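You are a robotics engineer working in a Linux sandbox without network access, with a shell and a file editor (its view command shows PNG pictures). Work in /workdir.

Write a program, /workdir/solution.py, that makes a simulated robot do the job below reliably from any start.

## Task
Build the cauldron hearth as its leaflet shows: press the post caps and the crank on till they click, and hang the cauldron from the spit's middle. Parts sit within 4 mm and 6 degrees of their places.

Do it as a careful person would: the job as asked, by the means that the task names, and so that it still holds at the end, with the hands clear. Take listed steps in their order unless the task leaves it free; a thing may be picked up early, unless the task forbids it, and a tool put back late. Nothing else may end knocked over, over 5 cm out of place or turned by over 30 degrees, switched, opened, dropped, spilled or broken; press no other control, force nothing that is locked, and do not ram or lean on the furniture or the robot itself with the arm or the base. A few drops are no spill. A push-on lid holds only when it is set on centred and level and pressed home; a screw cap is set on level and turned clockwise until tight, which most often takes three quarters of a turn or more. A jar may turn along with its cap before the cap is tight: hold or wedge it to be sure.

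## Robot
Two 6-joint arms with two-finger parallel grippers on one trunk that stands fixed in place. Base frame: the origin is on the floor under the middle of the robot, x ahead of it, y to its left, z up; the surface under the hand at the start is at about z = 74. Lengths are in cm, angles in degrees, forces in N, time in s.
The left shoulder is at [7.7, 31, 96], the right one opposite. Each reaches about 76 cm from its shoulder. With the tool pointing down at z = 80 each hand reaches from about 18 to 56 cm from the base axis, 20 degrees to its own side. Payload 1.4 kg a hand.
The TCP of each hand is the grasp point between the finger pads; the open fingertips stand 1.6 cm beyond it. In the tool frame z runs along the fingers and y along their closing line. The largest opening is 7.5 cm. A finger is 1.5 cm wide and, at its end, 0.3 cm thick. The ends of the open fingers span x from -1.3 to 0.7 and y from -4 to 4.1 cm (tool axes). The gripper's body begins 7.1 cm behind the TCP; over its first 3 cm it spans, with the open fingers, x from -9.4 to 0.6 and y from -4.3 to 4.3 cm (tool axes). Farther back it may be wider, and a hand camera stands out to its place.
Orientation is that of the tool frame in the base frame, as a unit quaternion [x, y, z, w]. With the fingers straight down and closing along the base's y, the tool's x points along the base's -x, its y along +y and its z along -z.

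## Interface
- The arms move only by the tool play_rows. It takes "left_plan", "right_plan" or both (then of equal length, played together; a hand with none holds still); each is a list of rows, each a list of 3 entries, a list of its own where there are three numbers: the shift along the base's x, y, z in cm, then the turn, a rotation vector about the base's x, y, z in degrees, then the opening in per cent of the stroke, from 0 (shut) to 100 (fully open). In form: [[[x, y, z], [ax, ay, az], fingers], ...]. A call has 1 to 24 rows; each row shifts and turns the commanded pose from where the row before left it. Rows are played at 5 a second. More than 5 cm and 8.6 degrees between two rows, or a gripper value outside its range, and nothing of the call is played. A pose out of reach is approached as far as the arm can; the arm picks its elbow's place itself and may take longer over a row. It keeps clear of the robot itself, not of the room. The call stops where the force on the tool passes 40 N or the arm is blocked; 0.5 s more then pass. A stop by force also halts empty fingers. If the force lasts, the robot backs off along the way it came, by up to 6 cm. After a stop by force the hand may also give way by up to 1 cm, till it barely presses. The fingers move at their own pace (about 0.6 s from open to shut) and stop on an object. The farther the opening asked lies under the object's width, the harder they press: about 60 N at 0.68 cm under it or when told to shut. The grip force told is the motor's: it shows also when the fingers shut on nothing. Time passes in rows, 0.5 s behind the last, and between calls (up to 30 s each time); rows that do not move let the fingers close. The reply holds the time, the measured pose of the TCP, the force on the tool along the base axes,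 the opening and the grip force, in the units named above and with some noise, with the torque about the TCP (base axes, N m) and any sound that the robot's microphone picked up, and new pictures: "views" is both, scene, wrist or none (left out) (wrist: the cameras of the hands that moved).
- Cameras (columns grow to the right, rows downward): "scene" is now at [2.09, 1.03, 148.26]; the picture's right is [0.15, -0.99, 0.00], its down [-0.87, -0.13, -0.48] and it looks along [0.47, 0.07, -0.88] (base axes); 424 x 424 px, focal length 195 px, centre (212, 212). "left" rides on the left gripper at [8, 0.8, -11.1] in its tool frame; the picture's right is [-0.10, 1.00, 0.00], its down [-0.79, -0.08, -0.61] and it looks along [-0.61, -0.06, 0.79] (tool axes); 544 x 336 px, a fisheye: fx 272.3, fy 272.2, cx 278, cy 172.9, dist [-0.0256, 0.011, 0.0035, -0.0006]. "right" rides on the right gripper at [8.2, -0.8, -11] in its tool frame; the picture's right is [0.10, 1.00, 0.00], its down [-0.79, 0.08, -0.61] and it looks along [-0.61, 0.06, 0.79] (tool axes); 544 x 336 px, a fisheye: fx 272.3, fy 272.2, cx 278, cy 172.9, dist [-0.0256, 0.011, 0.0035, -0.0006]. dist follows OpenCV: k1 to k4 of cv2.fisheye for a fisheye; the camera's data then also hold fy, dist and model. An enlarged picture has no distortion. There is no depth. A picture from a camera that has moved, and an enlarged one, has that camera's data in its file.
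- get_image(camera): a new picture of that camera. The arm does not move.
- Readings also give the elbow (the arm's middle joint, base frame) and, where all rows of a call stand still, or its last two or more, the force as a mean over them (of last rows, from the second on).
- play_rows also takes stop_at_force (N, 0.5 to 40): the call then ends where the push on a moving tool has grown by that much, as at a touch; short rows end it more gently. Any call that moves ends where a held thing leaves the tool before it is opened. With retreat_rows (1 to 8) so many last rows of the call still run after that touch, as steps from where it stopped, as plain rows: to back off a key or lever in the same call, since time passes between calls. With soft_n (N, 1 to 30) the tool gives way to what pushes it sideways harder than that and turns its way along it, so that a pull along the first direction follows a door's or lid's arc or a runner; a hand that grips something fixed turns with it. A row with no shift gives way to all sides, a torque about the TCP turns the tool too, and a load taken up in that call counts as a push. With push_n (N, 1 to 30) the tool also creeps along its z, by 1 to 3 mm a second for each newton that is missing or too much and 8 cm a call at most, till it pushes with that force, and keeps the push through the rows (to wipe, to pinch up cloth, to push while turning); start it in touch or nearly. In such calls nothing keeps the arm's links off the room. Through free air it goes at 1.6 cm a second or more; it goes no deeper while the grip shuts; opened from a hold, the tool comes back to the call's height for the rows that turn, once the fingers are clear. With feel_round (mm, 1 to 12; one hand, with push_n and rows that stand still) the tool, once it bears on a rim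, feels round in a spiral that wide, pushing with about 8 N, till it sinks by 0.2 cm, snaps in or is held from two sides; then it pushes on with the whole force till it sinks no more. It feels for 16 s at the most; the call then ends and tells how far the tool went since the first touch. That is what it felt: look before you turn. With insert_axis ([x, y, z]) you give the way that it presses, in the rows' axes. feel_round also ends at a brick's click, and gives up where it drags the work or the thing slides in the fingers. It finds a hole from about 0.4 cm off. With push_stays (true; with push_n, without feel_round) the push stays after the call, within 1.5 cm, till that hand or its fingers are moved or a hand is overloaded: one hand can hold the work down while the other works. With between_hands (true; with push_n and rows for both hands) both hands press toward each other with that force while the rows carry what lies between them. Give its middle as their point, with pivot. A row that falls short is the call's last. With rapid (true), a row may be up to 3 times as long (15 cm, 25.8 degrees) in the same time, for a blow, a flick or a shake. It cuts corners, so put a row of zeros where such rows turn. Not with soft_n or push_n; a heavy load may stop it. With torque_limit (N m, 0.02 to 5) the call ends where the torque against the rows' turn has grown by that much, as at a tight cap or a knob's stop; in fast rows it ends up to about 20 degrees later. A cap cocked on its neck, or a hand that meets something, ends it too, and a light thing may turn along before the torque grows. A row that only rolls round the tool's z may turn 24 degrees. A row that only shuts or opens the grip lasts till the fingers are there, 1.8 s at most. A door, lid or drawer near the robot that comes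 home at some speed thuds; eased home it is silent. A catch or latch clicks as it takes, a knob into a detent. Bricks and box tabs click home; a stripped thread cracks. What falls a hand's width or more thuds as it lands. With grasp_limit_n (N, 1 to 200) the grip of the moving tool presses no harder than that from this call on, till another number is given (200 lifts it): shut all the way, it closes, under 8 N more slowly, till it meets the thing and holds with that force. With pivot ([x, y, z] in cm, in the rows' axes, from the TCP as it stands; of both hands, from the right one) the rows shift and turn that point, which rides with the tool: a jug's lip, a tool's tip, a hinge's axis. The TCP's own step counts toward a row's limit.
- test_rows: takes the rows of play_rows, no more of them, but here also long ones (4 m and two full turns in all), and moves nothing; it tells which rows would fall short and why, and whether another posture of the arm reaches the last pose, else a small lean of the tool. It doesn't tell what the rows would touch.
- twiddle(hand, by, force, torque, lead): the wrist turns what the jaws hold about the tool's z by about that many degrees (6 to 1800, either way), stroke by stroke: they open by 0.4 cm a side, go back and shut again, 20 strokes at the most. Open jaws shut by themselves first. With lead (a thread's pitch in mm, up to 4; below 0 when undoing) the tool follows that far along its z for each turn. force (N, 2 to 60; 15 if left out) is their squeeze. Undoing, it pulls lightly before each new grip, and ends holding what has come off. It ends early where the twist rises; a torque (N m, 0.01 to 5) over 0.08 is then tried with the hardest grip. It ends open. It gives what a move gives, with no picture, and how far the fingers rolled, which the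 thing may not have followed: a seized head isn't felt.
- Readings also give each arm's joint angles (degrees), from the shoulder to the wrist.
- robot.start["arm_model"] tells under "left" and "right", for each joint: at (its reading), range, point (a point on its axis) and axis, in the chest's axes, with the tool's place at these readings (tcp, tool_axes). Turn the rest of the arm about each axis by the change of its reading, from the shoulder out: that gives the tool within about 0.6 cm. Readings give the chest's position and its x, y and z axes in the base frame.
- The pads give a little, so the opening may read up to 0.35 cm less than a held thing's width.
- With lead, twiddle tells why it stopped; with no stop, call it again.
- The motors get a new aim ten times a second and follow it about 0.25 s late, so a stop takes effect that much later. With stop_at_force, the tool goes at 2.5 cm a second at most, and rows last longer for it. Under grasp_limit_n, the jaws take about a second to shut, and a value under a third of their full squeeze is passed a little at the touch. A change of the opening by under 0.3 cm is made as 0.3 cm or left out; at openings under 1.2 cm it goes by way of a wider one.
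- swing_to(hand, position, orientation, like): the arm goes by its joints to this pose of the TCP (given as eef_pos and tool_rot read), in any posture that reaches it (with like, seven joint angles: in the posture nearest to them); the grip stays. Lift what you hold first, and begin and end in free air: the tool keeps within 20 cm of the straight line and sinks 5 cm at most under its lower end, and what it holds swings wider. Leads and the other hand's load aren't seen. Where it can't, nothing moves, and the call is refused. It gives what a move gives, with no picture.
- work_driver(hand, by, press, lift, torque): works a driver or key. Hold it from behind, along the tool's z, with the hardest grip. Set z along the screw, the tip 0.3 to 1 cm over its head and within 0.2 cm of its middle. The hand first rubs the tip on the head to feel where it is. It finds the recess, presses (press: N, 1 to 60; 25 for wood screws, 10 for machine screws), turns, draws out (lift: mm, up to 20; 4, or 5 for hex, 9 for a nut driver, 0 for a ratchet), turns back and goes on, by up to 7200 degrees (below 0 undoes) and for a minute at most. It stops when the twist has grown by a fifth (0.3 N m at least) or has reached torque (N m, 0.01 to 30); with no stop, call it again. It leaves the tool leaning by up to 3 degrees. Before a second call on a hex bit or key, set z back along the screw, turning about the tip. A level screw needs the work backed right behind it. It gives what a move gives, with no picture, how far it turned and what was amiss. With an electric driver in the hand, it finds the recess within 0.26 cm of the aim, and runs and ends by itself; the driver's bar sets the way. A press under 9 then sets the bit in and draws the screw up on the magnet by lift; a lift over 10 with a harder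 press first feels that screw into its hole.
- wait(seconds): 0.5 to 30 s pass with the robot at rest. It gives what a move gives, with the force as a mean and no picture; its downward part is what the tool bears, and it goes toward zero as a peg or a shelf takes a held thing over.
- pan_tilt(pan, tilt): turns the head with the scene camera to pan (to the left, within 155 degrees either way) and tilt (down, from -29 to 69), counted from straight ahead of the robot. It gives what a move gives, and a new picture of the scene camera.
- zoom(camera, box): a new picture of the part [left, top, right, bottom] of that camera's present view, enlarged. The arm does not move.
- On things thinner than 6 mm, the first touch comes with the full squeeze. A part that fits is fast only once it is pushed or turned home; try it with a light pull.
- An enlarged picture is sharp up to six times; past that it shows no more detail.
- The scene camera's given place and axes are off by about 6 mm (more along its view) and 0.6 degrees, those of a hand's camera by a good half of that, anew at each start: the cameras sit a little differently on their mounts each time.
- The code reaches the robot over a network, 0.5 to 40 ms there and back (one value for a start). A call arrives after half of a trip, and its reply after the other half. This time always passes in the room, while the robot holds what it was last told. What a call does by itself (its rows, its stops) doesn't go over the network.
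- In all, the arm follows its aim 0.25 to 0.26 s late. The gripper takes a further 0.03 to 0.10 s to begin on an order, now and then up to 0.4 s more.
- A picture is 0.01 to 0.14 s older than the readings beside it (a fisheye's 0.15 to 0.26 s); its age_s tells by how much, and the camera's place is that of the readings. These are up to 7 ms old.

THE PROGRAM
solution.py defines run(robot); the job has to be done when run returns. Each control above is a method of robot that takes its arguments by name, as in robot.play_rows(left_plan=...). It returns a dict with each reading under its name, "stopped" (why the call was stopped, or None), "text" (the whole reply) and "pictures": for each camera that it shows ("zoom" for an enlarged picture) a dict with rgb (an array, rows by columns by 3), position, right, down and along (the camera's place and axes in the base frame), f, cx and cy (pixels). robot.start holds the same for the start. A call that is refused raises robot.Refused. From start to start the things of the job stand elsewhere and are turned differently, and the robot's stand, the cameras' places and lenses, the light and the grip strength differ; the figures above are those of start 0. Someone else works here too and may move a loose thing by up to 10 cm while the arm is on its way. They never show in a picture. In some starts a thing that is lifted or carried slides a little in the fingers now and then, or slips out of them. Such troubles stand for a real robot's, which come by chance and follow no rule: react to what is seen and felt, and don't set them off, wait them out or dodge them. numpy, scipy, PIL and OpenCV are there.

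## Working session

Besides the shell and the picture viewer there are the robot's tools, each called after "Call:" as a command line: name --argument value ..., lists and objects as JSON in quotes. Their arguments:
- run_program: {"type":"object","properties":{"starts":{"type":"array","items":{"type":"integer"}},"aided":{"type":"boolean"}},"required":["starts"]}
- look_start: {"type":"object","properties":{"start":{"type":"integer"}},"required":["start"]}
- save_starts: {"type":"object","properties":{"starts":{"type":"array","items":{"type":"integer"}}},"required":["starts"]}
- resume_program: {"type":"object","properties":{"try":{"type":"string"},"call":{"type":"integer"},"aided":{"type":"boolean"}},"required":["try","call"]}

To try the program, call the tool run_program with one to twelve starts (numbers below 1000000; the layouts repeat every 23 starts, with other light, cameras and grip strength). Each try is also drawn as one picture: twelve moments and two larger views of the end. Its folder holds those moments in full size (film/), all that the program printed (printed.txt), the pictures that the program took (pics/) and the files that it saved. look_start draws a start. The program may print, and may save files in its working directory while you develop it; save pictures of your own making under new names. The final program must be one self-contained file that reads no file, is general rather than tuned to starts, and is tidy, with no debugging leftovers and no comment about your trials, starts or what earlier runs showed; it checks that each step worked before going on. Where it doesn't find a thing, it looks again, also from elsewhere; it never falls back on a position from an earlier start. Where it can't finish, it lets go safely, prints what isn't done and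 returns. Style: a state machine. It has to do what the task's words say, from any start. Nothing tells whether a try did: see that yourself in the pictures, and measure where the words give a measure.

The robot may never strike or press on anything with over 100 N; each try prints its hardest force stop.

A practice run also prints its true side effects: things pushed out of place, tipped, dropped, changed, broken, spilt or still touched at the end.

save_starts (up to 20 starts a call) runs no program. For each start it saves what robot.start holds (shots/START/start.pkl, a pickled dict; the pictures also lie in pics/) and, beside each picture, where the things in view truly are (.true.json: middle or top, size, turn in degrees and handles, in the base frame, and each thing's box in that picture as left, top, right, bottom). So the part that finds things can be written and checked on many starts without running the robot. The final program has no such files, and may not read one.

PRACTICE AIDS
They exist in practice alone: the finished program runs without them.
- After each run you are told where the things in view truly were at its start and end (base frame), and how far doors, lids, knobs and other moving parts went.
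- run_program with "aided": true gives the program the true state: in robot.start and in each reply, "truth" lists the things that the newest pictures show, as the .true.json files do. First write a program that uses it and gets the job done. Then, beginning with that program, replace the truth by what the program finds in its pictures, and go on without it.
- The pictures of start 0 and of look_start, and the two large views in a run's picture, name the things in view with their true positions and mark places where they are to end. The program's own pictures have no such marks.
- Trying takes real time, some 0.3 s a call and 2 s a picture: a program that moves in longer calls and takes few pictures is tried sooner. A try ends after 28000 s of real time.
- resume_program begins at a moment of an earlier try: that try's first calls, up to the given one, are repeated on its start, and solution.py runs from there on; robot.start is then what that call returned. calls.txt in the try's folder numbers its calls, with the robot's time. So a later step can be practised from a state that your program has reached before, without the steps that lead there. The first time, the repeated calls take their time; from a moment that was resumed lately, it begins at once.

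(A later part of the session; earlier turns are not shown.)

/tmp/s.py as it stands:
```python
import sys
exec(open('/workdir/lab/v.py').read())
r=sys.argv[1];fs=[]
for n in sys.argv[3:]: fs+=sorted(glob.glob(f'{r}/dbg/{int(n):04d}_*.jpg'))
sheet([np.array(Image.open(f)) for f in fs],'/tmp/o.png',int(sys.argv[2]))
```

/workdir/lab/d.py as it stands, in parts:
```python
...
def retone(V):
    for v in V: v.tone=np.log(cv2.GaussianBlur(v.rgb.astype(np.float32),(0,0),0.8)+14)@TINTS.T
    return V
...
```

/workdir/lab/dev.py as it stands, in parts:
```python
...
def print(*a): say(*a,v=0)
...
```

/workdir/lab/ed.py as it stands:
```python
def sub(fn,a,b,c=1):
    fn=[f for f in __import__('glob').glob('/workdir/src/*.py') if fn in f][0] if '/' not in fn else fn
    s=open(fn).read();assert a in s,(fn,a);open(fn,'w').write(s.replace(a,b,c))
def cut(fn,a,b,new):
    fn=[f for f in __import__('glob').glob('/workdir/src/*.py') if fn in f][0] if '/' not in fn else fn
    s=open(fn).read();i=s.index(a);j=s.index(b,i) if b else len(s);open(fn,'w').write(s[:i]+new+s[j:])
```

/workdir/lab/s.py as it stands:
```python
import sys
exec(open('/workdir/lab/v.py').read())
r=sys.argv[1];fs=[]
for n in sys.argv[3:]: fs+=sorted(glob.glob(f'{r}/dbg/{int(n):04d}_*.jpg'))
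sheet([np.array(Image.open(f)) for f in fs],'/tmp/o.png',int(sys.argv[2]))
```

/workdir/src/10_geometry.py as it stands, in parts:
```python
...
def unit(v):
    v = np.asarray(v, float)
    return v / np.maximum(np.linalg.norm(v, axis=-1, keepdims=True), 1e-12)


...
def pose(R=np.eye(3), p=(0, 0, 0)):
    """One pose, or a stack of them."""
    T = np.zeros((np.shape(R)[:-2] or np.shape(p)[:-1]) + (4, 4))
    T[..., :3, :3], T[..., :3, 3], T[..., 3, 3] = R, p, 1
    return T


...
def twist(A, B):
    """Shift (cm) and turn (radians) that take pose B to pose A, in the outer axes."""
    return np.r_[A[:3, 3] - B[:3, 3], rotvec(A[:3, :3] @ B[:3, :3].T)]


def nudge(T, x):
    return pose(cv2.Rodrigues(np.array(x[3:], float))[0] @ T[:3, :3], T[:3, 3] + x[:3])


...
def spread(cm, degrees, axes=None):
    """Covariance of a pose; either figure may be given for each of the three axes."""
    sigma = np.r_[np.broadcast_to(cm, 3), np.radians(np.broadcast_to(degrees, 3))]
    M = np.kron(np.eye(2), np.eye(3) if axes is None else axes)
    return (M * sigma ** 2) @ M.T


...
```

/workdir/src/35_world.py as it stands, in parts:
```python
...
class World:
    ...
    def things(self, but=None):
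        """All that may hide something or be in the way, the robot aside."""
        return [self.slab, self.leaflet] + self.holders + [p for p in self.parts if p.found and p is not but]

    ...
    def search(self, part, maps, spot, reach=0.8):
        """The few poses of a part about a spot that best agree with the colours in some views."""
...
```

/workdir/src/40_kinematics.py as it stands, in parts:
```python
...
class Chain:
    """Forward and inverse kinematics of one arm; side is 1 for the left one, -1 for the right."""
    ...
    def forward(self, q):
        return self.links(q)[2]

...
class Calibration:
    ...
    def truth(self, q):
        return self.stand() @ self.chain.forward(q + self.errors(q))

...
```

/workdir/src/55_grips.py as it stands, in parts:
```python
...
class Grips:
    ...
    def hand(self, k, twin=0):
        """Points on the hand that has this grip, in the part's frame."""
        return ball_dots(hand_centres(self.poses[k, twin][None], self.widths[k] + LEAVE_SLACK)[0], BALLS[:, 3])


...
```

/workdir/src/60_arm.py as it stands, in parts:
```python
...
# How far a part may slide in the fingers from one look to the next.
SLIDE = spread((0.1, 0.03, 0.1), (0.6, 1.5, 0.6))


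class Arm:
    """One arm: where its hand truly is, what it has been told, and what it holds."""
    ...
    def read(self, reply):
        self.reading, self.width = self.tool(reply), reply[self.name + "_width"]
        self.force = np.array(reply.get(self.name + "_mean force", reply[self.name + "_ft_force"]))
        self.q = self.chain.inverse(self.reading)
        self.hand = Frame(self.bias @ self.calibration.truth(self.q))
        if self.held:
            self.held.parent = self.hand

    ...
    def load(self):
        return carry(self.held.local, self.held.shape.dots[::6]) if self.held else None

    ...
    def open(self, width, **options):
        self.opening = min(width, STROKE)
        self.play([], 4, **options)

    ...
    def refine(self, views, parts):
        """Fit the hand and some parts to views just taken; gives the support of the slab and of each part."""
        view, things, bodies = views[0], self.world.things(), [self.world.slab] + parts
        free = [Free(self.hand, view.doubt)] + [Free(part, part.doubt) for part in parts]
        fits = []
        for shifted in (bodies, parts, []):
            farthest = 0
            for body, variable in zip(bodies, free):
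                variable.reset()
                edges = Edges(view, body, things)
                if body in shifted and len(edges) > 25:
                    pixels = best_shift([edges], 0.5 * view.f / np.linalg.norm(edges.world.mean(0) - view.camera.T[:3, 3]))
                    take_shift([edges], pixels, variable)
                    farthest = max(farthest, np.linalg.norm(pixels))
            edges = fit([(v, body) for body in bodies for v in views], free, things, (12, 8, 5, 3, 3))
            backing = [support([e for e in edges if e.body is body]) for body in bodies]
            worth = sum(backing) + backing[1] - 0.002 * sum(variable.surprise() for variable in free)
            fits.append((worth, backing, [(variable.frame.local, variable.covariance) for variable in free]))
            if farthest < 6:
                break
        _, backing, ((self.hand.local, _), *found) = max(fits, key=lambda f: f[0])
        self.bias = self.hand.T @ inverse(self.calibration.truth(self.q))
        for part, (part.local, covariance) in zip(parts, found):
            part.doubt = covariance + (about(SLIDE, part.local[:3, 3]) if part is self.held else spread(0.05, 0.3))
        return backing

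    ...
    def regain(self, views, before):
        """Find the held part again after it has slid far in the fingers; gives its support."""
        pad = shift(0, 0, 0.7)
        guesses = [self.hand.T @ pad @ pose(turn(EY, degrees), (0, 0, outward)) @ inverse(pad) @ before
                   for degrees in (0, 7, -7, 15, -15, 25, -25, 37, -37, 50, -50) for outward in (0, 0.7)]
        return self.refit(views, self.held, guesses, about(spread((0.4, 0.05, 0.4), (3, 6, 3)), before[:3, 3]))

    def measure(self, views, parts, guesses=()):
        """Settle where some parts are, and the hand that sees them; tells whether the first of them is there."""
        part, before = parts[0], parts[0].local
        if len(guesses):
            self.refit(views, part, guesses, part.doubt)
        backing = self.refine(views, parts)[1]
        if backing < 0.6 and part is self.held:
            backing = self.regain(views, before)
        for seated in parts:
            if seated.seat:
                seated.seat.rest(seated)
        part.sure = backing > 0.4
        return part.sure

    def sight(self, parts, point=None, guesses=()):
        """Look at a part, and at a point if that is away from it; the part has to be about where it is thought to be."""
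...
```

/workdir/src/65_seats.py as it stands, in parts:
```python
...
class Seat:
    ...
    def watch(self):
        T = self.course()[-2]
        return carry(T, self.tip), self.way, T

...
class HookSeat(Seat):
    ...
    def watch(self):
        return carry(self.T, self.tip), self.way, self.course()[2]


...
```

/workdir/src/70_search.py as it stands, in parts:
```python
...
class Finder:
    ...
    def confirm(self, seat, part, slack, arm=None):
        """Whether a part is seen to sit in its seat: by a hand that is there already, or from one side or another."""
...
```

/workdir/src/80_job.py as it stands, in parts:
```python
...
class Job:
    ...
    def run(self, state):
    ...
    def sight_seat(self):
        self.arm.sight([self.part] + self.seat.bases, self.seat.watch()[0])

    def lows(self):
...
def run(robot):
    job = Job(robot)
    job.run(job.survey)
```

```bash
cd /workdir; cat src/20_vision.py; sed -n '/^class Calibration/,$p' src/40_kinematics.py
```

```text
# ---------------------------------------------------------------- fitting shapes to pictures

# Log colour is split into brightness and two tints; tints count more, as shadows leave them alone.
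TINTS = np.array([[1 / 3, 1 / 3, 1 / 3], [1.6, -1.6, 0], [0, 1.3, -1.3]], np.float32)


class View:
    """An enlarged (pinhole) picture, the frame of its camera and the pieces of the robot that may show in it."""

    def __init__(self, source, picture, camera, screens=()):
        self.source, self.camera, self.screens = source, camera, list(screens)
        self.balance = self.doubt = None
        self.rgb = np.asarray(picture["rgb"])
        self.f = picture["f"]
        self.centre = np.array([picture["cx"], picture["cy"]]) - 0.5
        self.size = np.array(self.rgb.shape[1::-1])
        smooth = cv2.GaussianBlur(self.rgb.astype(np.float32), (0, 0), 0.8)
        self.tone = np.log(smooth + 14) @ TINTS.T

    @cached_property
    def light(self):
        """The picture in linear light, in which blur doesn't shift an edge toward its dark side."""
        return cv2.GaussianBlur((self.rgb / np.float32(255)) ** 2.2, (0, 0), 0.7)

    def project(self, points):
        d = carry(inverse(self.camera.T), points)
        return self.centre + self.f * d[..., :2] / np.maximum(d[..., 2:], 0.5)

    def rays(self, pixels):
        d = np.c_[(np.atleast_2d(pixels) - self.centre) / self.f, np.ones(len(np.atleast_2d(pixels)))]
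        return unit(d @ self.camera.T[:3, :3].T)

    def at_height(self, pixels, z):
        eye, d = self.camera.T[:3, 3], self.rays(pixels)
        return eye + d * ((z - eye[2]) / d[:, 2])[:, None]

    def holds(self, pixels, border=0):
        return np.all((pixels >= border) & (pixels <= self.size - 1 - border), axis=-1)

    def sample(self, pixels, image=None):
        grid = pixels.reshape(len(pixels), -1, 2).astype(np.float32)
        out = cv2.remap(self.tone if image is None else image, grid, None, cv2.INTER_LINEAR,
                        borderMode=cv2.BORDER_REPLICATE)
        return out.reshape(pixels.shape[:-1] + out.shape[2:])

    def hidden(self, points, bodies):
        hit = np.zeros(len(points), bool)
        eye = self.camera.T[:3, 3]
        length = np.linalg.norm(points - eye, axis=1)
        rays = (points - eye) / length[:, None]
        for body in bodies + self.screens:
            T, reach = body.T, body.shape.radius + body.margin
            to = carry(T, body.shape.centre) - eye
            along = rays @ to
            near = np.flatnonzero(~hit & (to @ to - along ** 2 < reach ** 2) & (along - reach < length))
            if len(near):
                back = inverse(T)
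                hit[near] = body.shape.blocks(carry(back, eye), carry(back, points[near]), body.margin)
        return hit


class Edges:
    """Points on the edges of a body that a view should show."""

    def __init__(self, view, body, others, most=260):
        self.view, self.body = view, body
        shape, T = body.shape, body.T
        e = shape.edges
        eye = carry(inverse(T), view.camera.T[:3, 3])
        facing = (unit(eye - e[:, 0])[:, None] * e[:, 2:]).sum(2)
        contour = (facing[:, 0] > 0) != (facing[:, 1] > 0)
        drawn = shape.sharp | (shape.kind != OUTLINE)
        chosen = np.flatnonzero(contour | (drawn & (facing.min(1) > 0.15)))
        ends = view.project(carry(T, e[chosen, :2]))
        length = np.linalg.norm(ends[:, 1] - ends[:, 0], axis=1)
        length *= view.holds(ends, -60).any(1) & (length < 900)
        total = np.cumsum(length)
        self.step = max(3.0, length.sum() / most)
        at = np.arange(self.step / 2, length.sum(), self.step)
        k = np.minimum(np.searchsorted(total, at), len(total) - 1)
        part = ((total[k] - at) / length[k])[:, None]
        index = chosen[k]
        points = e[index, 0] * part + e[index, 1] * (1 - part)
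        sight = unit(points - eye)
        outward = unit(e[index, 2] + e[index, 3])
        across = unit(np.cross(sight, e[index, 1] - e[index, 0]))
        across *= np.where(contour[index] & ((across * outward).sum(1) < 0), -1, 1)[:, None]
        smooth = contour[index] & ~shape.sharp[index]
        across[smooth] = unit(outward - sight * (outward * sight).sum(1, keepdims=True))[smooth]
        world = carry(T, points)
        keep = view.holds(view.project(world), 3)
        self.framed = int(keep.sum())
        keep[keep] = ~shape.blocks(eye, points[keep])
        self.own = int(keep.sum())
        keep[keep] = ~view.hidden(world[keep], [b for b in others if b is not body])
        self.points, self.across = points[keep], across[keep]
        self.kind, self.contour = shape.kind[index][keep], contour[index][keep]
        self.place()

    def __len__(self):
        return len(self.points)

    def place(self):
        """Project the points and the directions across their edges."""
        T = self.body.T
        self.world = carry(T, self.points)
        self.pixels = self.view.project(self.world)
        along = np.cross(self.across @ T[:3, :3].T, unit(self.world - self.view.camera.T[:3, 3]))
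        self.tangent = unit(self.view.project(self.world + 0.01 * along) - self.pixels)
        normal = self.tangent[:, ::-1] * [1, -1]
        outward = self.view.project(self.world + 0.01 * self.across @ T[:3, :3].T) - self.pixels
        self.normal = normal * np.sign((normal * outward).sum(1, keepdims=True))

    def profile(self, pixels, reach, image=None):
        """The picture, pixel by pixel across each point's edge."""
        steps = np.arange(-reach, reach + 1)[None, :, None, None]
        side = np.array([-1.5, 0, 1.5])[None, None, :, None]
        grid = pixels[:, None, None] + steps * self.normal[:, None, None] + side * self.tangent[:, None, None]
        return self.view.sample(grid, image).mean(2)

    def steepest(self, pixels):
        """How far from these pixels the light changes fastest."""
        light, steps = self.profile(pixels, 3, self.view.light), np.arange(-2.5, 3)
        change = (light[:, 5] - light[:, 1]) / (light.mean(1) + 0.003) ** 2
        slope = np.maximum((np.diff(light, axis=1) * change[:, None]).sum(2), 0) ** 2 * np.exp(-steps ** 2 / 24)
        return slope @ steps / (slope.sum(1) + 1e-12)

    def response(self, pixels, reach):
        """How much the picture looks like each point's edge, pixel by pixel across it."""
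        tone = self.profile(pixels, reach + 4)
        out = np.linalg.norm(tone[:, 5:-3] - tone[:, 3:-5], axis=2)
        joint = self.kind == JOINT
        if joint.any():
            grey = tone[joint, :, 0]
            middle = (grey[:, 3:-5] + 2 * grey[:, 4:-4] + grey[:, 5:-3]) / 4
            sides = (grey[:, :-8] + grey[:, 1:-7] + grey[:, 7:-1] + grey[:, 8:]) / 4
            out[joint] = 1.5 * np.maximum(sides - middle, 0)
        return out

    def measure(self, reach):
        """Pick for each point the likeliest edge within reach; note where and how clear it is."""
        r = self.response(self.pixels, reach + 1)
        mid = r[:, 1:-1]
        peak = (mid >= r[:, :-2]) & (mid > r[:, 2:])
        steps = np.arange(-reach, reach + 1)
        worth = peak * mid / (mid + 0.2) * np.exp(-0.5 * (steps / (0.6 * reach)) ** 2)
        k = worth.argmax(1)
        i = np.arange(len(k))
        a, b, c = r[i, k], r[i, k + 1], r[i, k + 2]
        offset = steps[k] + np.clip(0.5 * (a - c) / np.minimum(a - 2 * b + c, -1e-6), -0.5, 0.5)
        offset += self.steepest(self.pixels + offset[:, None] * self.normal) * (self.kind != JOINT)
        self.found = self.pixels + offset[:, None] * self.normal
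        self.clear = np.clip((b - 0.035) / 0.09, 0, 1) * (worth[i, k] > 0)
        self.weight = self.clear * worth[i, k] / (worth.sum(1) + 1e-6) * np.where(
            self.contour | (self.kind != OUTLINE), 1.0, 0.4)

    def miss(self):
        return ((self.pixels - self.found) * self.normal).sum(1)

    def pull(self):
        """How each point's miss grows as the point moves in the room."""
        C = self.view.camera.T
        d = carry(inverse(C), self.world)
        n = self.normal
        g = np.c_[n, -(n * d[:, :2]).sum(1) / d[:, 2]] * (self.view.f / d[:, 2:])
        return g @ C[:3, :3].T

    def support(self):
        """The share of the outline, rims and joints that lies on an edge of the picture."""
        main = self.contour | (self.kind != OUTLINE)
        if main.sum() < 4:
            return 0.0
        distance = np.linalg.norm(self.world.mean(0) - self.view.camera.T[:3, 3])
        within = max(1.3, 0.035 * self.view.f / distance)
        return float((self.clear * np.exp(-0.5 * (self.miss() / within) ** 2))[main].mean())


def support(edges):
    """The support of one body in several views, each counted by how much of it shows there."""
    return float(np.average([e.support() for e in edges], weights=[len(e) + 1e-6 for e in edges]))


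class Free:
    """A frame that a fit may move, with the covariance (in its parent's axes) that it has beforehand."""

    def __init__(self, frame, covariance):
        self.frame, self.mean, self.covariance = frame, frame.local.copy(), covariance
        self.axes = np.kron(np.eye(2), np.eye(3) if frame.parent is None else frame.parent.T[:3, :3])
        self.prior = np.linalg.inv(self.axes @ covariance @ self.axes.T)

    def centre(self):
        return self.mean if self.frame.parent is None else self.frame.parent.T @ self.mean

    def reset(self):
        self.frame.local = self.mean.copy()

    def surprise(self):
        """The square of how many standard deviations it has been moved."""
        x = twist(self.frame.T, self.centre())
        return x @ self.prior @ x


def fit(sights, free, others, reaches=(10, 7, 5, 3, 3), most=260):
    """Move the free frames till the bodies' edges lie on those of the pictures.

    sights are (view, body) pairs; others are the bodies that may stand in front.
    Returns the edges of each sight; each Free gets the covariance that is left."""
    size = 6 * len(free)
    edges = []
    for reach in reaches:
        edges = [Edges(view, body, others, most) for view, body in sights]
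        seen = [e for e in edges if len(e)]
        for e in seen:
            e.measure(reach)
        for _ in range(3 if free else 0):
            H, b = np.zeros((size, size)), np.zeros(size)
            for i, v in enumerate(free):
                s = slice(6 * i, 6 * i + 6)
                H[s, s] = v.prior
                b[s] = v.prior @ twist(v.frame.T, v.centre())
            for e in seen:
                miss, pull = e.miss(), e.pull()
                J = np.zeros((len(e), size))
                for i, v in enumerate(free):
                    sign = int(e.body.rides_on(v.frame)) - int(e.view.camera.rides_on(v.frame))
                    if sign:
                        J[:, 6 * i:6 * i + 6] = sign * np.c_[pull, np.cross(e.world - v.frame.T[:3, 3], pull)]
                noise = 0.5 + 0.25 * reach
                w = e.weight / (1 + (miss / (0.2 + 0.3 * reach)) ** 2) ** 2 / noise ** 2 * min(1, e.step / 8)
                H += (J.T * w) @ J
                b += J.T @ (w * miss)
            C = np.linalg.inv(H)
            x = -C @ b
            for i, v in enumerate(free):
                s = slice(6 * i, 6 * i + 6)
                v.frame.T, v.covariance = nudge(v.frame.T, x[s]), v.axes.T @ C[s, s] @ v.axes
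            for e in seen:
                e.place()
    return edges


def best_shift(edges, reach):
    """The shift (pixels) within reach that lays all these edges of one view on the picture's."""
    edges = [e for e in edges if len(e)]
    if not edges:
        return np.zeros(2)
    view = edges[0].view
    scale = max(1, int(np.ceil(reach / 9)))
    tone = cv2.GaussianBlur(view.tone, (0, 0), 0.6 * scale)
    du = cv2.Sobel(tone, -1, 1, 0, ksize=1) * scale
    dv = cv2.Sobel(tone, -1, 0, 1, ksize=1) * scale
    groove = cv2.GaussianBlur(tone[..., 0], (0, 0), 2 * scale) - tone[..., 0]
    steps = np.arange(-9, 10) * scale
    shifts = np.stack(np.meshgrid(steps, steps), -1).reshape(-1, 2)
    score = np.zeros(len(shifts))
    for e in edges:
        grid, n = e.pixels[:, None] + shifts, e.normal[:, None, None]
        a, b = view.sample(grid, du), view.sample(grid, dv)
        across = np.linalg.norm(a * n[..., 0] + b * n[..., 1], axis=2)
        along = np.linalg.norm(a * n[..., 1] - b * n[..., 0], axis=2)
        r = np.maximum(np.where(e.kind[:, None] == JOINT, 3 * view.sample(grid, groove), across - along), 0)
        score += e.step * (r / (r + 0.15)).sum(0)
    score *= np.exp(-0.5 * (shifts ** 2).sum(1) / (2.0 * reach) ** 2)
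    return shifts[score.argmax()].astype(float)


def take_shift(edges, pixels, free):
    """Move one free frame, as its prior likes best, so that these edges shift by so many pixels."""
    e = max(edges, key=len)
    if not len(e):
        return
    C = e.view.camera.T
    point = e.world.mean(0)
    d = carry(inverse(C), point)
    g = np.c_[np.eye(2), -d[:2] / d[2]] * e.view.f / d[2] @ C[:3, :3].T
    J = np.c_[g, np.cross(point - free.frame.T[:3, 3], g)] * (1 if e.body.rides_on(free.frame) else -1)
    P = np.linalg.inv(free.prior)
    free.frame.T = nudge(free.frame.T, P @ J.T @ np.linalg.solve(J @ P @ J.T + np.eye(2), pixels))


class Calibration:
    """What lies between an arm's readings and the truth, learnt from its camera's views of the slab.

    The unknowns: joint offsets (6), sag under the hand's weight (6), the foot's place and tilt (6)
    and the camera's seat on the hand (6)."""

    PLAY = np.radians([0.13, 0.08, 0.08, 0.14, 0.14, 0.14])

    def __init__(self, chain, mount):
        self.chain, self.seat = chain, mount
        self.x, self.views = np.zeros(24), []
        self.prior = block_diag(np.diag(np.radians([1.5, 1.5, 1.5, 3, 3, 4]) ** 2),
                                np.diag(np.radians([0.01, 0.2, 0.2, 0.4, 0.4, 0.3]) ** 2),
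                                spread(0.8, (0.15, 0.15, 0.01)), spread(0.3, 0.4))
        self.covariance = self.prior.copy()

    @property
    def mount(self):
        return nudge(self.seat, self.x[18:])

    def loads(self, q):
        points, axes, T = self.chain.links(q)
        lever = np.cross(carry(T, [(-3, 0, -8)]) - points, -EZ)
        return (lever * axes).sum(-1) / (10, 30, 30, 10, 10, 10)

    def errors(self, q):
        return np.degrees(self.x[:6] + self.x[6:12] * self.loads(q))

    def stand(self):
        foot = shift(self.chain.foot)
        return nudge(foot, self.x[12:18]) @ inverse(foot)

    def truth(self, q):
        return self.stand() @ self.chain.forward(q + self.errors(q))

    def posture(self, T):
        """The readings at which the hand truly has this pose."""
        q = self.chain.inverse(inverse(self.stand()) @ T)
        return q - self.errors(q - np.degrees(self.x[:6]))

    def jacobian(self, q, point):
        """How a frame at this point of the hand moves with each unknown, and the play's covariance."""
        points, axes, T = self.chain.links(q + self.errors(q))
        joints = np.c_[np.cross(axes, point - points), axes].T
        foot = np.eye(6)
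        foot[:3, 3:] = np.cross(np.eye(3), point - self.chain.foot).T
        play = (joints * self.PLAY ** 2) @ joints.T + spread(0.03, 0.04)
        return np.c_[joints, joints * self.loads(q), foot, np.kron(np.eye(2), T[:3, :3])], play

    def doubt(self, q):
        """Covariance of the hand's true pose in this posture."""
        J, play = self.jacobian(q, self.truth(q)[:3, 3])
        return J[:, :18] @ self.covariance[:18, :18] @ J[:, :18].T + play

    def novelty(self, q):
        """How much a view from this posture would teach."""
        J, play = self.jacobian(q, self.truth(q)[:3, 3])
        return np.linalg.slogdet(np.eye(6) + np.linalg.solve(play, J @ self.covariance @ J.T))[1]

    def learn(self, q, camera, covariance):
        """Take in one measured pose of the camera."""
        self.views.append((q, camera, covariance))
        for _ in range(3 if len(self.views) < 4 else 1):
            H = np.linalg.inv(self.prior)
            b = -H @ self.x
            for posture, seen, noise in self.views:
                J, play = self.jacobian(posture, seen[:3, 3])
                miss = twist(seen, self.truth(posture) @ self.mount)
                W = np.linalg.inv(noise + play)
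                if len(self.views) > 4:
                    W = W / (1 + miss @ W @ miss / 25)
                H, b = H + J.T @ W @ J, b + J.T @ W @ miss
            self.covariance = np.linalg.inv(H)
            self.x = self.x + self.covariance @ b
```

View /tmp/o.png

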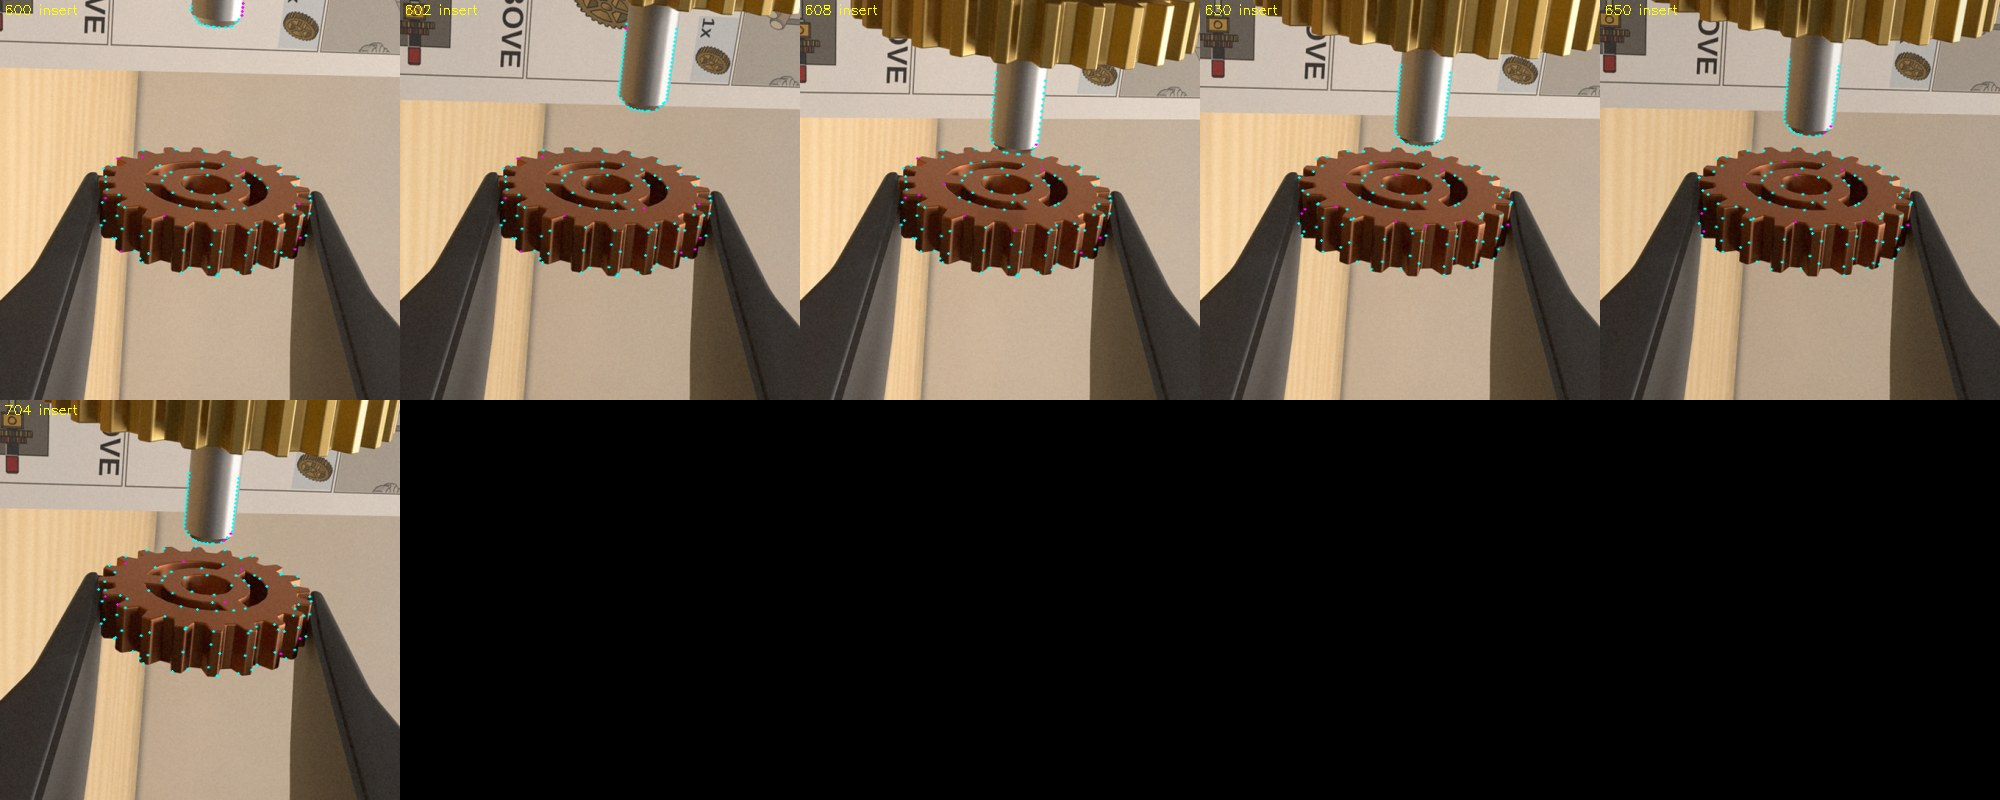

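```bash
cd /workdir; cat > lab/lg.py <<'E'
import sys
exec(open('/workdir/lab/d.py').read())
L=pickle.load(open(f'/workdir/runs/{sys.argv[1]}/log.pkl','rb'));a,b=map(int,sys.argv[2:4])
for n,arm,st,q,cmd,F,tq,w in L:
    if a<=n<=b:
        T=Chain(1 if arm=='left' else -1).forward(q);x=twist(cmd,T);print(n,arm[0],st,T[:3,3],'lead',x[:3],'F',F.round(1),'w',w)
E
python3 lab/lg.py 031_start46 565 574; awk '$1>=305 && $1<=372' runs/031_start54/full.txt | grep -v "  > \| cal " | cut -c1-120 | awk '!/ at /||($1>=326&&$1<=339)'
```

```text
0 565 r pick [55.29 -18.56 78.21] lead [0.19 0.21 0.64] F [1.1 -0.4 -0.6] w 5.00
0 567 r pick [55.82 -17.97 78.47] lead [-0.34 0.27 -0.12] F [-3.5 0.5 0.8] w 5.00
0 568 r pick [55.65 -17.93 78.24] lead [-0.23 0.25 0.3] F [1.6 -0.2 -0.1] w 5.00
0 569 r pick [55.27 -17.2 77.26] lead [-0.16 0.5 0.27] F [2.3 -1.5 1.1] w 4.99
0 570 r pick [55.31 -17.17 77.25] lead [-0.17 0.63 0.21] F [2.2 -1.8 0.9] w 4.99
0 571 r pick [55.34 -17.09 77.2] lead [-0.34 0.69 -0.12] F [2.5 -1.8 2.3] w 4.99
0 572 r pick [55.64 -16.88 77.32] lead [-0.64 0.48 -0.24] F [1.6 -1.4 0.7] w 3.86
0 573 r pick [55.64 -16.88 77.32] lead [-0.64 0.48 -0.24] F [1.7 -1.2 0.4] w 3.85
0 574 r recover [55.58 -16.77 77.58] lead [-0.19 0.52 -0.16] F [0.4 -1.5 0.7] w 3.48
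306 - release 4s
307 see toadstool [0.89 0.92] h 0.04 p 0.03 0.3 e [0.08 0.07 0.03] tilt 0.3/0 ray 0.4%
307 miss [0.03 0.13 0.34]
307 placed toadstool miss [0.03 0.13 0.34] true off [-0. 0. 0.] 431s
307 - choose 0s
307 plan pumpkin right w 3.30 pad [0. 0. 3.] z [-0.4 -0.1 -0.9] off 4.50
310 see pumpkin [0. 0.51] h 0.02 p 0.03 0.4 e [-0.92 -0.46 -0.52] tilt 62.1/122 ray 2.5%
312 see pumpkin [0. 0.54] h 0.03 p 0.03 0.6 e [-0.94 -0.44 -0.52] tilt 62.1/122 ray 2.4%
317 - pick 15s
318 see pumpkin [0. 0.56] h 0.00 p 0.08 1.4 e [-0.88 -0.37 -0.52] tilt 60.5/123 ray 2.2%
319 - carry 5s
321 see pumpkin [0.93 0.41] h 0.08 p 0.05 0.5 e [0.07 0.02 -1.01] tilt 0.4/171 ray 3.1%
324 see pumpkin [0.9 0.61] h 0.16 p 0.17 1.1 e [0.34 -0.08 -1.1] tilt 13.3/146 ray 6.5%
326 at [0.3 -0.04 2.29] [ 0. -14.1 0.] F [0.2 0.4 -0.2] w 3.28
328 see pumpkin [0.91 0.55] h 0.12 p 0.04 0.3 e [0.3 -0.11 -0.99] tilt 14.1/147 ray 5.7%
329 at [0.43 0.14 1.95] [ 0.6 -14.3 0.] F [-0.8 -1. -0.] w 3.28
330 at [0.37 0.1 1.95] [ 0. -13.9 0.] F [-0.8 -0.8 -0.1] w 3.28
331 at [0.3 0.03 2. ] [-0.2 -14.2 0.] F [1. 1.1 -0.3] w 3.28
332 at [-0.08 -0.03 1.11] [ 0.1 -12.9 0.] F [-0.7 -0.1 0.1] w 3.28
333 at [-2.53 -0.66 0.8] [-0.9 -8.9 0.] F [-0.1 -0.2 -0.3] w 3.28
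334 at [-0.55 0.08 0.26] [0.4 1.3 -0.] F [-0.4 0.3 1.1] w 3.28
334 - insert 21s
335 at [-0.47 -0.06 0.24] [0.2 0.9 -0.] F [-0.9 -0.2 1.4] w 3.28
336 see pumpkin [0.92 0.57] h 0.10 p 0.02 0.4 e [0. -0.23 -0.97] tilt 0.5/132 ray 5.5%
337 at [-0.64 -0.72 0.3] [-1.3 1.3 0.] F [-0.1 -0.7 7.4] w 3.28
337 - push 7s
338 at [-0.7 -0.82 0.4] [-1.5 1.2 0.] F [0.9 0.2 -0.9] w 3.28
340 - release 3s
341 see pumpkin [0.83 0.47] h 0.13 p 0.09 0.4 e [-0.12 -0.02 -1.1] tilt 2.8/143 ray 3.6%
341 miss [0.15 0.41 2.78]
343 see pumpkin [0.87 0.57] h 0.10 p 0.06 1.1 e [0.02 -0.29 -1.11] tilt 3.7/143 ray 5.6%
343 miss [0.15 0.43 3.73]
345 see pumpkin [0.89 0.6] h 0.11 p 0.07 1.3 e [-0.17 -0.25 -0.93] tilt 3.7/143 ray 5.2%
345 miss [0.33 0.53 3.72]
345 setback: the pumpkin doesn't sit right
345 - recover 0s
345 - choose 0s
345 plan pumpkin right w 3.30 pad [0. 0. 3.] z [0.4 0.1 -0.9] off 4.50
349 see pumpkin [0.9 0.47] h 0.08 p 0.04 0.6 e [-0.16 -0.26 -0.87] tilt 3.8/143 ray 2.1%
351 see pumpkin [0.92 0.43] h 0.11 p 0.06 0.3 e [-0.17 -0.26 -0.93] tilt 4.1/143 ray 2.1%
357 - pick 16s
358 see pumpkin [0.9 0.46] h 0.10 p 0.08 2.1 e [-0.15 -0.21 -0.9] tilt 1.9/143 ray 2.1%
359 - carry 5s
361 see pumpkin [0.86 0.45] h 0.11 p 0.09 0.8 e [-0.17 0.39 -0.44] tilt 0.8/94 ray 2.6%
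364 see pumpkin [0.79 0.5] h 0.12 p 0.04 1.0 e [-0.25 0.87 -1.09] tilt 14.8/68 ray 8.3%
364 setback: a pose is out of reach
366 - recover 2s
367 see pumpkin [0.82 0.5] h 0.02 p 0.07 0.2 e [-0.13 0.49 -1.83] tilt 59.4/68 ray 11.6%
367 setback: the pumpkin can't be put on as it is held
369 - recover 3s
```

```bash
cd /workdir; grep "inspect pumpkin" runs/031_start54/full.txt | cut -c1-130; n=$(grep "inspect pumpkin" runs/031_start54/full.txt | head -1 | cut -d' ' -f1); python3 lab/s.py runs/031_start54 5 $n 312 318 324; python3 - <<'E'
import glob,re,collections,numpy as np
S=collections.defaultdict(list)
for f in glob.glob('/workdir/runs/03[01]_*/full.txt'):
    for l in open(f):
        m=re.search(r'see ([a-z ]+) \[([^\]]*)\].* e \[([^\]]*)\]',l)
        if m:
            e=np.linalg.norm([float(x) for x in m[3].split()]);S[m[1]].append((float(m[2].split()[1]),e))
for k,v in S.items():
    v=np.array(v);g=v[v[:,1]<.4,0];b=v[v[:,1]>=.6,0];print(k,len(g),'good pct 0/2/10/50',np.percentile(g,[0,2,10,50]).round(2),'bad',len(b),b.max() if len(b) else '')
E
```

```text
60 inspect pumpkin True [0.64 0.46] [20.3 -22.3 75.4] e [-0.9 -0.49 -0.47] tilt 63.0/122 ray -46.8%
382 inspect pumpkin True [0.53 0.57] [28. 16.4 77.1] e [-0.6 0.2 0.16] tilt 144.5/145 ray -0.0%
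flame 41 good pct 0/2/10/50 [0.64 0.78 0.83 0.92] bad 0 
ring 35 good pct 0/2/10/50 [0.68 0.69 0.71 0.8 ] bad 3 0.87
log 122 good pct 0/2/10/50 [0.68 0.69 0.86 0.96] bad 1 0.0
toadstool 44 good pct 0/2/10/50 [0.82 0.83 0.9  0.94] bad 0 
pumpkin 44 good pct 0/2/10/50 [0.61 0.64 0.68 0.79] bad 16 0.61
post 78 good pct 0/2/10/50 [0.9  0.91 0.94 0.96] bad 0 
spit 48 good pct 0/2/10/50 [0.55 0.59 0.65 0.84] bad 0 
cap 78 good pct 0/2/10/50 [0.82 0.84 0.86 0.89] bad 3 0.88
big gear 31 good pct 0/2/10/50 [0.69 0.75 0.83 0.86] bad 0 
little gear 76 good pct 0/2/10/50 [0.61 0.64 0.76 0.92] bad 0 
crank 51 good pct 0/2/10/50 [0.78 0.79 0.83 0.89] bad 0 
cauldron 41 good pct 0/2/10/50 [0.65 0.65 0.67 0.7 ] bad 3 0.19
```

View /tmp/o.png

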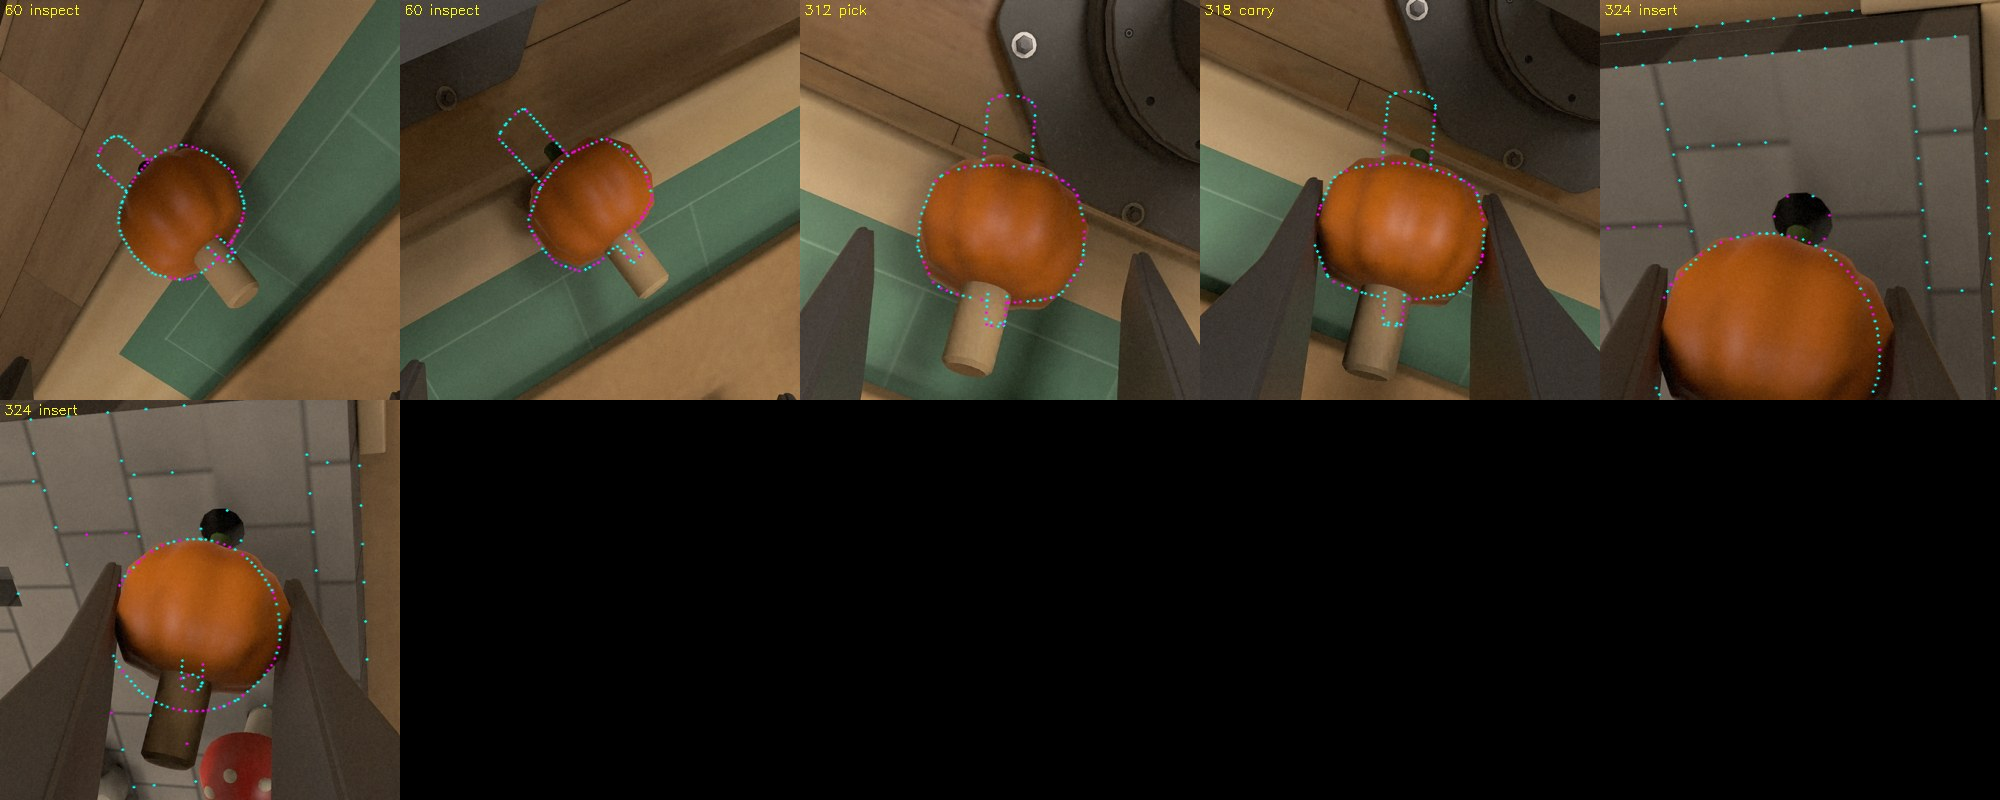

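```bash
cd /workdir; cat > /tmp/e.py <<'E'
exec(open('/workdir/lab/ed.py').read())
sub('20_vision','''                H += (J.T * w) @ J
                b += J.T @ (w * miss)
''','''                swelling = e.contour * np.linalg.norm(pull, axis=1) * OUTLINE_DOUBT
                shared = w * swelling / np.sqrt(1 + w @ swelling ** 2)
                H += (J.T * w) @ J - np.outer(shared @ J, shared @ J)
                b += J.T @ (w * miss) - (shared @ J) * (shared @ miss)
''')
sub('20_vision','''[0, 1.3, -1.3]], np.float32)
''','''[0, 1.3, -1.3]], np.float32)
# How far (cm) a body's whole outline may seem swollen or shrunk by gloss and blur.
OUTLINE_DOUBT = 0.012
''')
sub('60_arm','''        view, things, bodies = views[0], self.world.things(), [self.world.slab] + parts
''','''        view, things, bodies = views[0], self.world.things(), [self.world.slab] + parts
        self.hand.T = nudge(self.hand.T, FORGETTING * twist(self.calibration.truth(self.q), self.hand.T))
''')
sub('60_arm','''SLIDE = spread((0.1, 0.03, 0.1), (0.6, 1.5, 0.6))
''','''SLIDE = spread((0.1, 0.03, 0.1), (0.6, 1.5, 0.6))
# The share of what the last look told about the hand that the next one has to confirm.
FORGETTING = 0.35
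''')
sub('60_arm','for degrees in (0, 7, -7, 15, -15, 25, -25, 37, -37, 50, -50) for outward in (0, 0.7)]',
 'for degrees in (0, 7, -7, *range(15, 350, 15)) for outward in (0, 0.7)]')
sub('60_arm','if backing < 0.6 and part is self.held','if backing < 0.63 and part is self.held')
sub('80_job','''        self.arm.sight([self.part] + self.seat.bases, self.seat.watch()[0])
''','''        point, bases = self.seat.watch()[0], self.seat.bases
        near = [p for p in self.world.parts if p.seat and p not in bases and np.linalg.norm(p.middle - point) < 4]
        self.arm.sight([self.part] + bases + near, point)
''')
E
python3 /tmp/e.py; cat > lab/replay.py <<'E'
exec(open('/workdir/lab/d.py').read())
import sys,collections
def replay(run,od,fg,near):
    global OUTLINE_DOUBT,FORGETTING
    OUTLINE_DOUBT,FORGETTING=od,fg;out=collections.defaultdict(list);bias={}
    for f in sorted(glob.glob(f'/workdir/runs/{run}/see/*.pkl')):
        n=int(f[-8:-4])
        if run.endswith('46') and 625<n<860 and not 640<n<652: continue
        arm,V,parts,t,off,st=load(f,None,K)
        if st not in('insert','hang') or t is None or parts[0].kind.name in('pumpkin',): continue
        retone(V);key=(arm.name,parts[0].kind.name)
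        if np.abs(arm.bias-pose()).max()>1e-9 and key in bias: arm.hand.T=bias[key]@arm.calibration.truth(arm.q)
        p=parts[0]
        if near: parts=parts+[x for x in arm.world.parts if x.seat and x not in parts and np.linalg.norm(x.middle-p.middle)<5.5]
        arm.refine(V,parts);bias[key]=arm.bias
        e=p.middle+off-t['centre'];r=unit(p.middle-V[0].camera.T[:3,3])
        if np.linalg.norm(e)<.9: out[p.kind.name].append(e@r)
    return out
for od,fg,near in eval(sys.argv[1]):
    A=collections.defaultdict(list)
    for run in('031_start46','031_start48','031_start53'):
        for k,v in replay(run,od,fg,near).items(): A[k]+=v
    print(od,fg,near,' '.join('%s %.2f/%.2f'%(k[:6],np.sqrt(np.mean(np.square(v))),np.abs(v).max()) for k,v in A.items()))
E
(python3 lab/replay.py "[(0,0,0),(0.012,0.35,0)]" & python3 lab/replay.py "[(0.012,0.35,1),(0.025,0.35,1)]"; wait)
```

```text
0 0 0 0 flame 0.04/0.07 ring 0.06/0.09 log 0.12/0.26 toadst 0.05/0.08 post 0.06/0.12 spit 0.07/0.11 cap 0.06/0.12 big ge 0.11/0.15 little 0.20/0.51 crank 0.08/0.13 cauldr 0.13/0.37
0 0.01 0.35 0 flame 0.05/0.11 ring 0.07/0.11 log 0.12/0.24 toadst 0.10/0.17 post 0.06/0.12 spit 0.07/0.12 cap 0.06/0.13 big ge 0.14/0.18 little 0.13/0.34 crank 0.10/0.14 cauldr 0.10/0.18
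0 0.01 0.35 1 flame 0.05/0.11 ring 0.07/0.11 log 0.12/0.24 toadst 0.10/0.17 post 0.06/0.12 spit 0.07/0.12 cap 0.06/0.13 big ge 0.14/0.18 little 0.13/0.34 crank 0.09/0.13 cauldr 0.10/0.18
0 0.03 0.35 1 flame 0.05/0.12 ring 0.07/0.11 log 0.12/0.24 toadst 0.10/0.18 post 0.06/0.12 spit 0.09/0.15 cap 0.06/0.13 big ge 0.14/0.18 little 0.14/0.34 crank 0.09/0.12 cauldr 0.11/0.19
```

```bash
cd /workdir; cat > /tmp/a.py <<'E'
import sys;sys.argv=['','[]']
exec(open('/workdir/lab/replay.py').read())
import os
for od,fg,near in eval(os.environ['C']): print(od,fg,near,np.array(replay('031_start46',od,fg,near)['little gear']))
E
(C="[(0.012,0.35,0),(0.012,1,0)]" python3 /tmp/a.py & C="[(0.012,0.35,1),(0.1,0.35,1)]" python3 /tmp/a.py; wait); grep "see little gear" runs/031_start46/full.txt | head -8 | cut -c1-110
```

```text
0 0.01 0.35 0 [0. -0.07 -0.03 0.1 0.08 0.1 0.05 -0.11 0.1 0.25 0.11]
0 0.01 1 0 [0. -0.07 -0.02 0.12 0.08 0.12 0.05 -0.1 0.1 0.27 0.14]
0 0.01 0.35 1 [0. -0.05 0.04 0.13 0.09 0.11 0.04 -0.08 0.06 0.17 0.06]
0 0.10 0.35 1 [0.01 -0.02 0.05 0.14 0.11 0.11 0.06 -0.07 0.06 0.19 0.09]
564 see little gear [0. 0.93] h 0.01 p 0.01 0.3 e [-0.06 -0.13 0.03] tilt 90.5/90 ray -0.3%
566 see little gear [0. 0.92] h 0.20 p 0.11 0.4 e [0.01 -0.05 0.06] tilt 90.5/90 ray -0.5%
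584 see little gear [0. 0.92] h 0.00 p 0.00 0.2 e [-0.08 -0.03 -0.06] tilt 89.9/90 ray 0.4%
586 see little gear [0. 0.91] h 0.16 p 0.08 0.3 e [-0.05 0.04 -0.03] tilt 90.0/90 ray 0.1%
597 see little gear [0. 0.92] h 0.00 p 0.19 1.8 e [-0.06 -0.09 -0.01] tilt 90.3/90 ray 0.3%
600 see little gear [0. 0.94 0.96] h 0.10 p 0.04 0.1 e [-0. 0.05 0.1] tilt 89.9/90 ray -0.3%
602 see little gear [0. 0.94 0.98] h 0.13 p 0.00 0.0 e [-0.15 0.15 0.1] tilt 90.6/89 ray -1.5%
608 see little gear [0. 0.94 0.99] h 0.10 p 0.00 0.0 e [-0.24 0.06 0.12] tilt 90.1/90 ray -1.8%
```

```bash
cd /workdir; sed -i 's/OUTLINE_DOUBT = 0.012/OUTLINE_DOUBT = 0.008/' src/20_vision.py; awk '$1>=618 && $1<=672' runs/031_start48/full.txt | grep -v "  > \| cal " | cut -c1-120 | awk '!/ at /||($1>=628&&$1<=641)'
```

```text
623 see little gear [0. 0.91 0.94] h 0.04 p 0.02 0.2 e [0.08 -0.09 -0.01] tilt 90.7/89 ray 0.5%
625 see little gear [0. 0.9 0.96] h 0.07 p 0.00 0.2 e [0.04 -0.14 0.06] tilt 90.3/90 ray 0.0%
628 at [-0.09 -2.65 -0.22] [-0.2 0. -0.1] F [-0.6 -0.1 -0.1] w 3.46
629 at [0.06 -2.63 -0. ] [-0.1 0. -0.] F [-0.7 -0.2 0.] w 3.46
630 at [0.07 -2.62 -0.01] [-0.1 0. -0.] F [-0.1 -0. 0.2] w 3.46
631 see little gear [0. 0.89 0.97] h 0.05 p 0.00 0.1 e [-0.05 -0. 0.07] tilt 90.3/90 ray -0.4%
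632 at [-0.04 -2.38 -0.02] [0. 0. 0.1] F [-0.2 -0.1 0.2] w 3.46
633 at [-0.15 -0.22 0.04] [0. 0. 0.1] F [0.3 -0.4 -0.2] w 3.46
633 - insert 28s
634 at [-0.1 0.4 0.07] [0.1 0. 0.3] F [-0.6 -1.3 0.5] w 3.46
635 at [0.11 0.75 0.01] [0.1 -0. -0.6] F [-0.5 -2.3 0.] w 3.46
636 at [0.17 0.19 0.04] [0.3 -0. -0.7] F [0.6 0.3 -1.1] w 3.46
636 - push 5s
637 at [0.21 0.14 0.03] [0.3 -0. -0.8] F [-0.9 -0.2 0.2] w 3.46
639 - release 3s
640 see little gear [0. 0.96 0.9] h 0.18 p 0.14 1.7 e [-0. -0. 0.08] tilt 89.4/90 ray -0.1%
640 miss [0.36 0.07 2.14]
643 see little gear [0.86 0.93 0.99] h 0.13 p 0.12 0.1 e [0. -0.01 0.03] tilt 89.7/90 ray -0.2%
643 miss [0.37 0.11 2.19]
645 see little gear [0.8 0.91 0.98] h 0.08 p 0.07 0.1 e [0. 0.03 0.02] tilt 89.7/90 ray -0.1%
645 miss [0.37 0.12 2.25]
645 setback: the little gear doesn't sit right
645 - recover 0s
645 - choose 0s
645 plan little gear right w 3.44 pad [-0.1 0. 0.7] z [0.1 0.9 -0.3] off 3.00
648 see little gear [0.92 0.91] h 0.13 p 0.14 0.3 e [-0.01 0.01 0.02] tilt 89.4/90 ray -0.1%
650 see little gear [0.93 0.89] h 0.17 p 0.06 0.1 e [-0.01 0.06 0.02] tilt 89.5/90 ray 0.2%
655 - pick 16s
658 - push 5s
661 - release 3s
662 see little gear [0.95 0.9 0.95] h 0.08 p 0.09 0.2 e [0.05 -0.09 0.05] tilt 89.8/90 ray -0.4%
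662 miss [-0.08 0.11 0.47]
662 placed little gear miss [-0.08 0.11 0.47] true off [-0. 0.2 -0.2] 880s
662 - choose 0s
662 plan crank right w 1.60 pad [2.8 -0.3 -3.] z [-0. 0.5 -0.9] off 3.00
665 see crank [0. 0.86] h 0.18 p 0.17 2.4 e [-0.15 -0.01 -0.08] tilt 90.0/90 ray 0.5%
667 see crank [0. 0.84] h 0.05 p 0.04 0.1 e [-0.17 0.03 -0.07] tilt 90.1/90 ray 0.5%
672 - pick 18s
```

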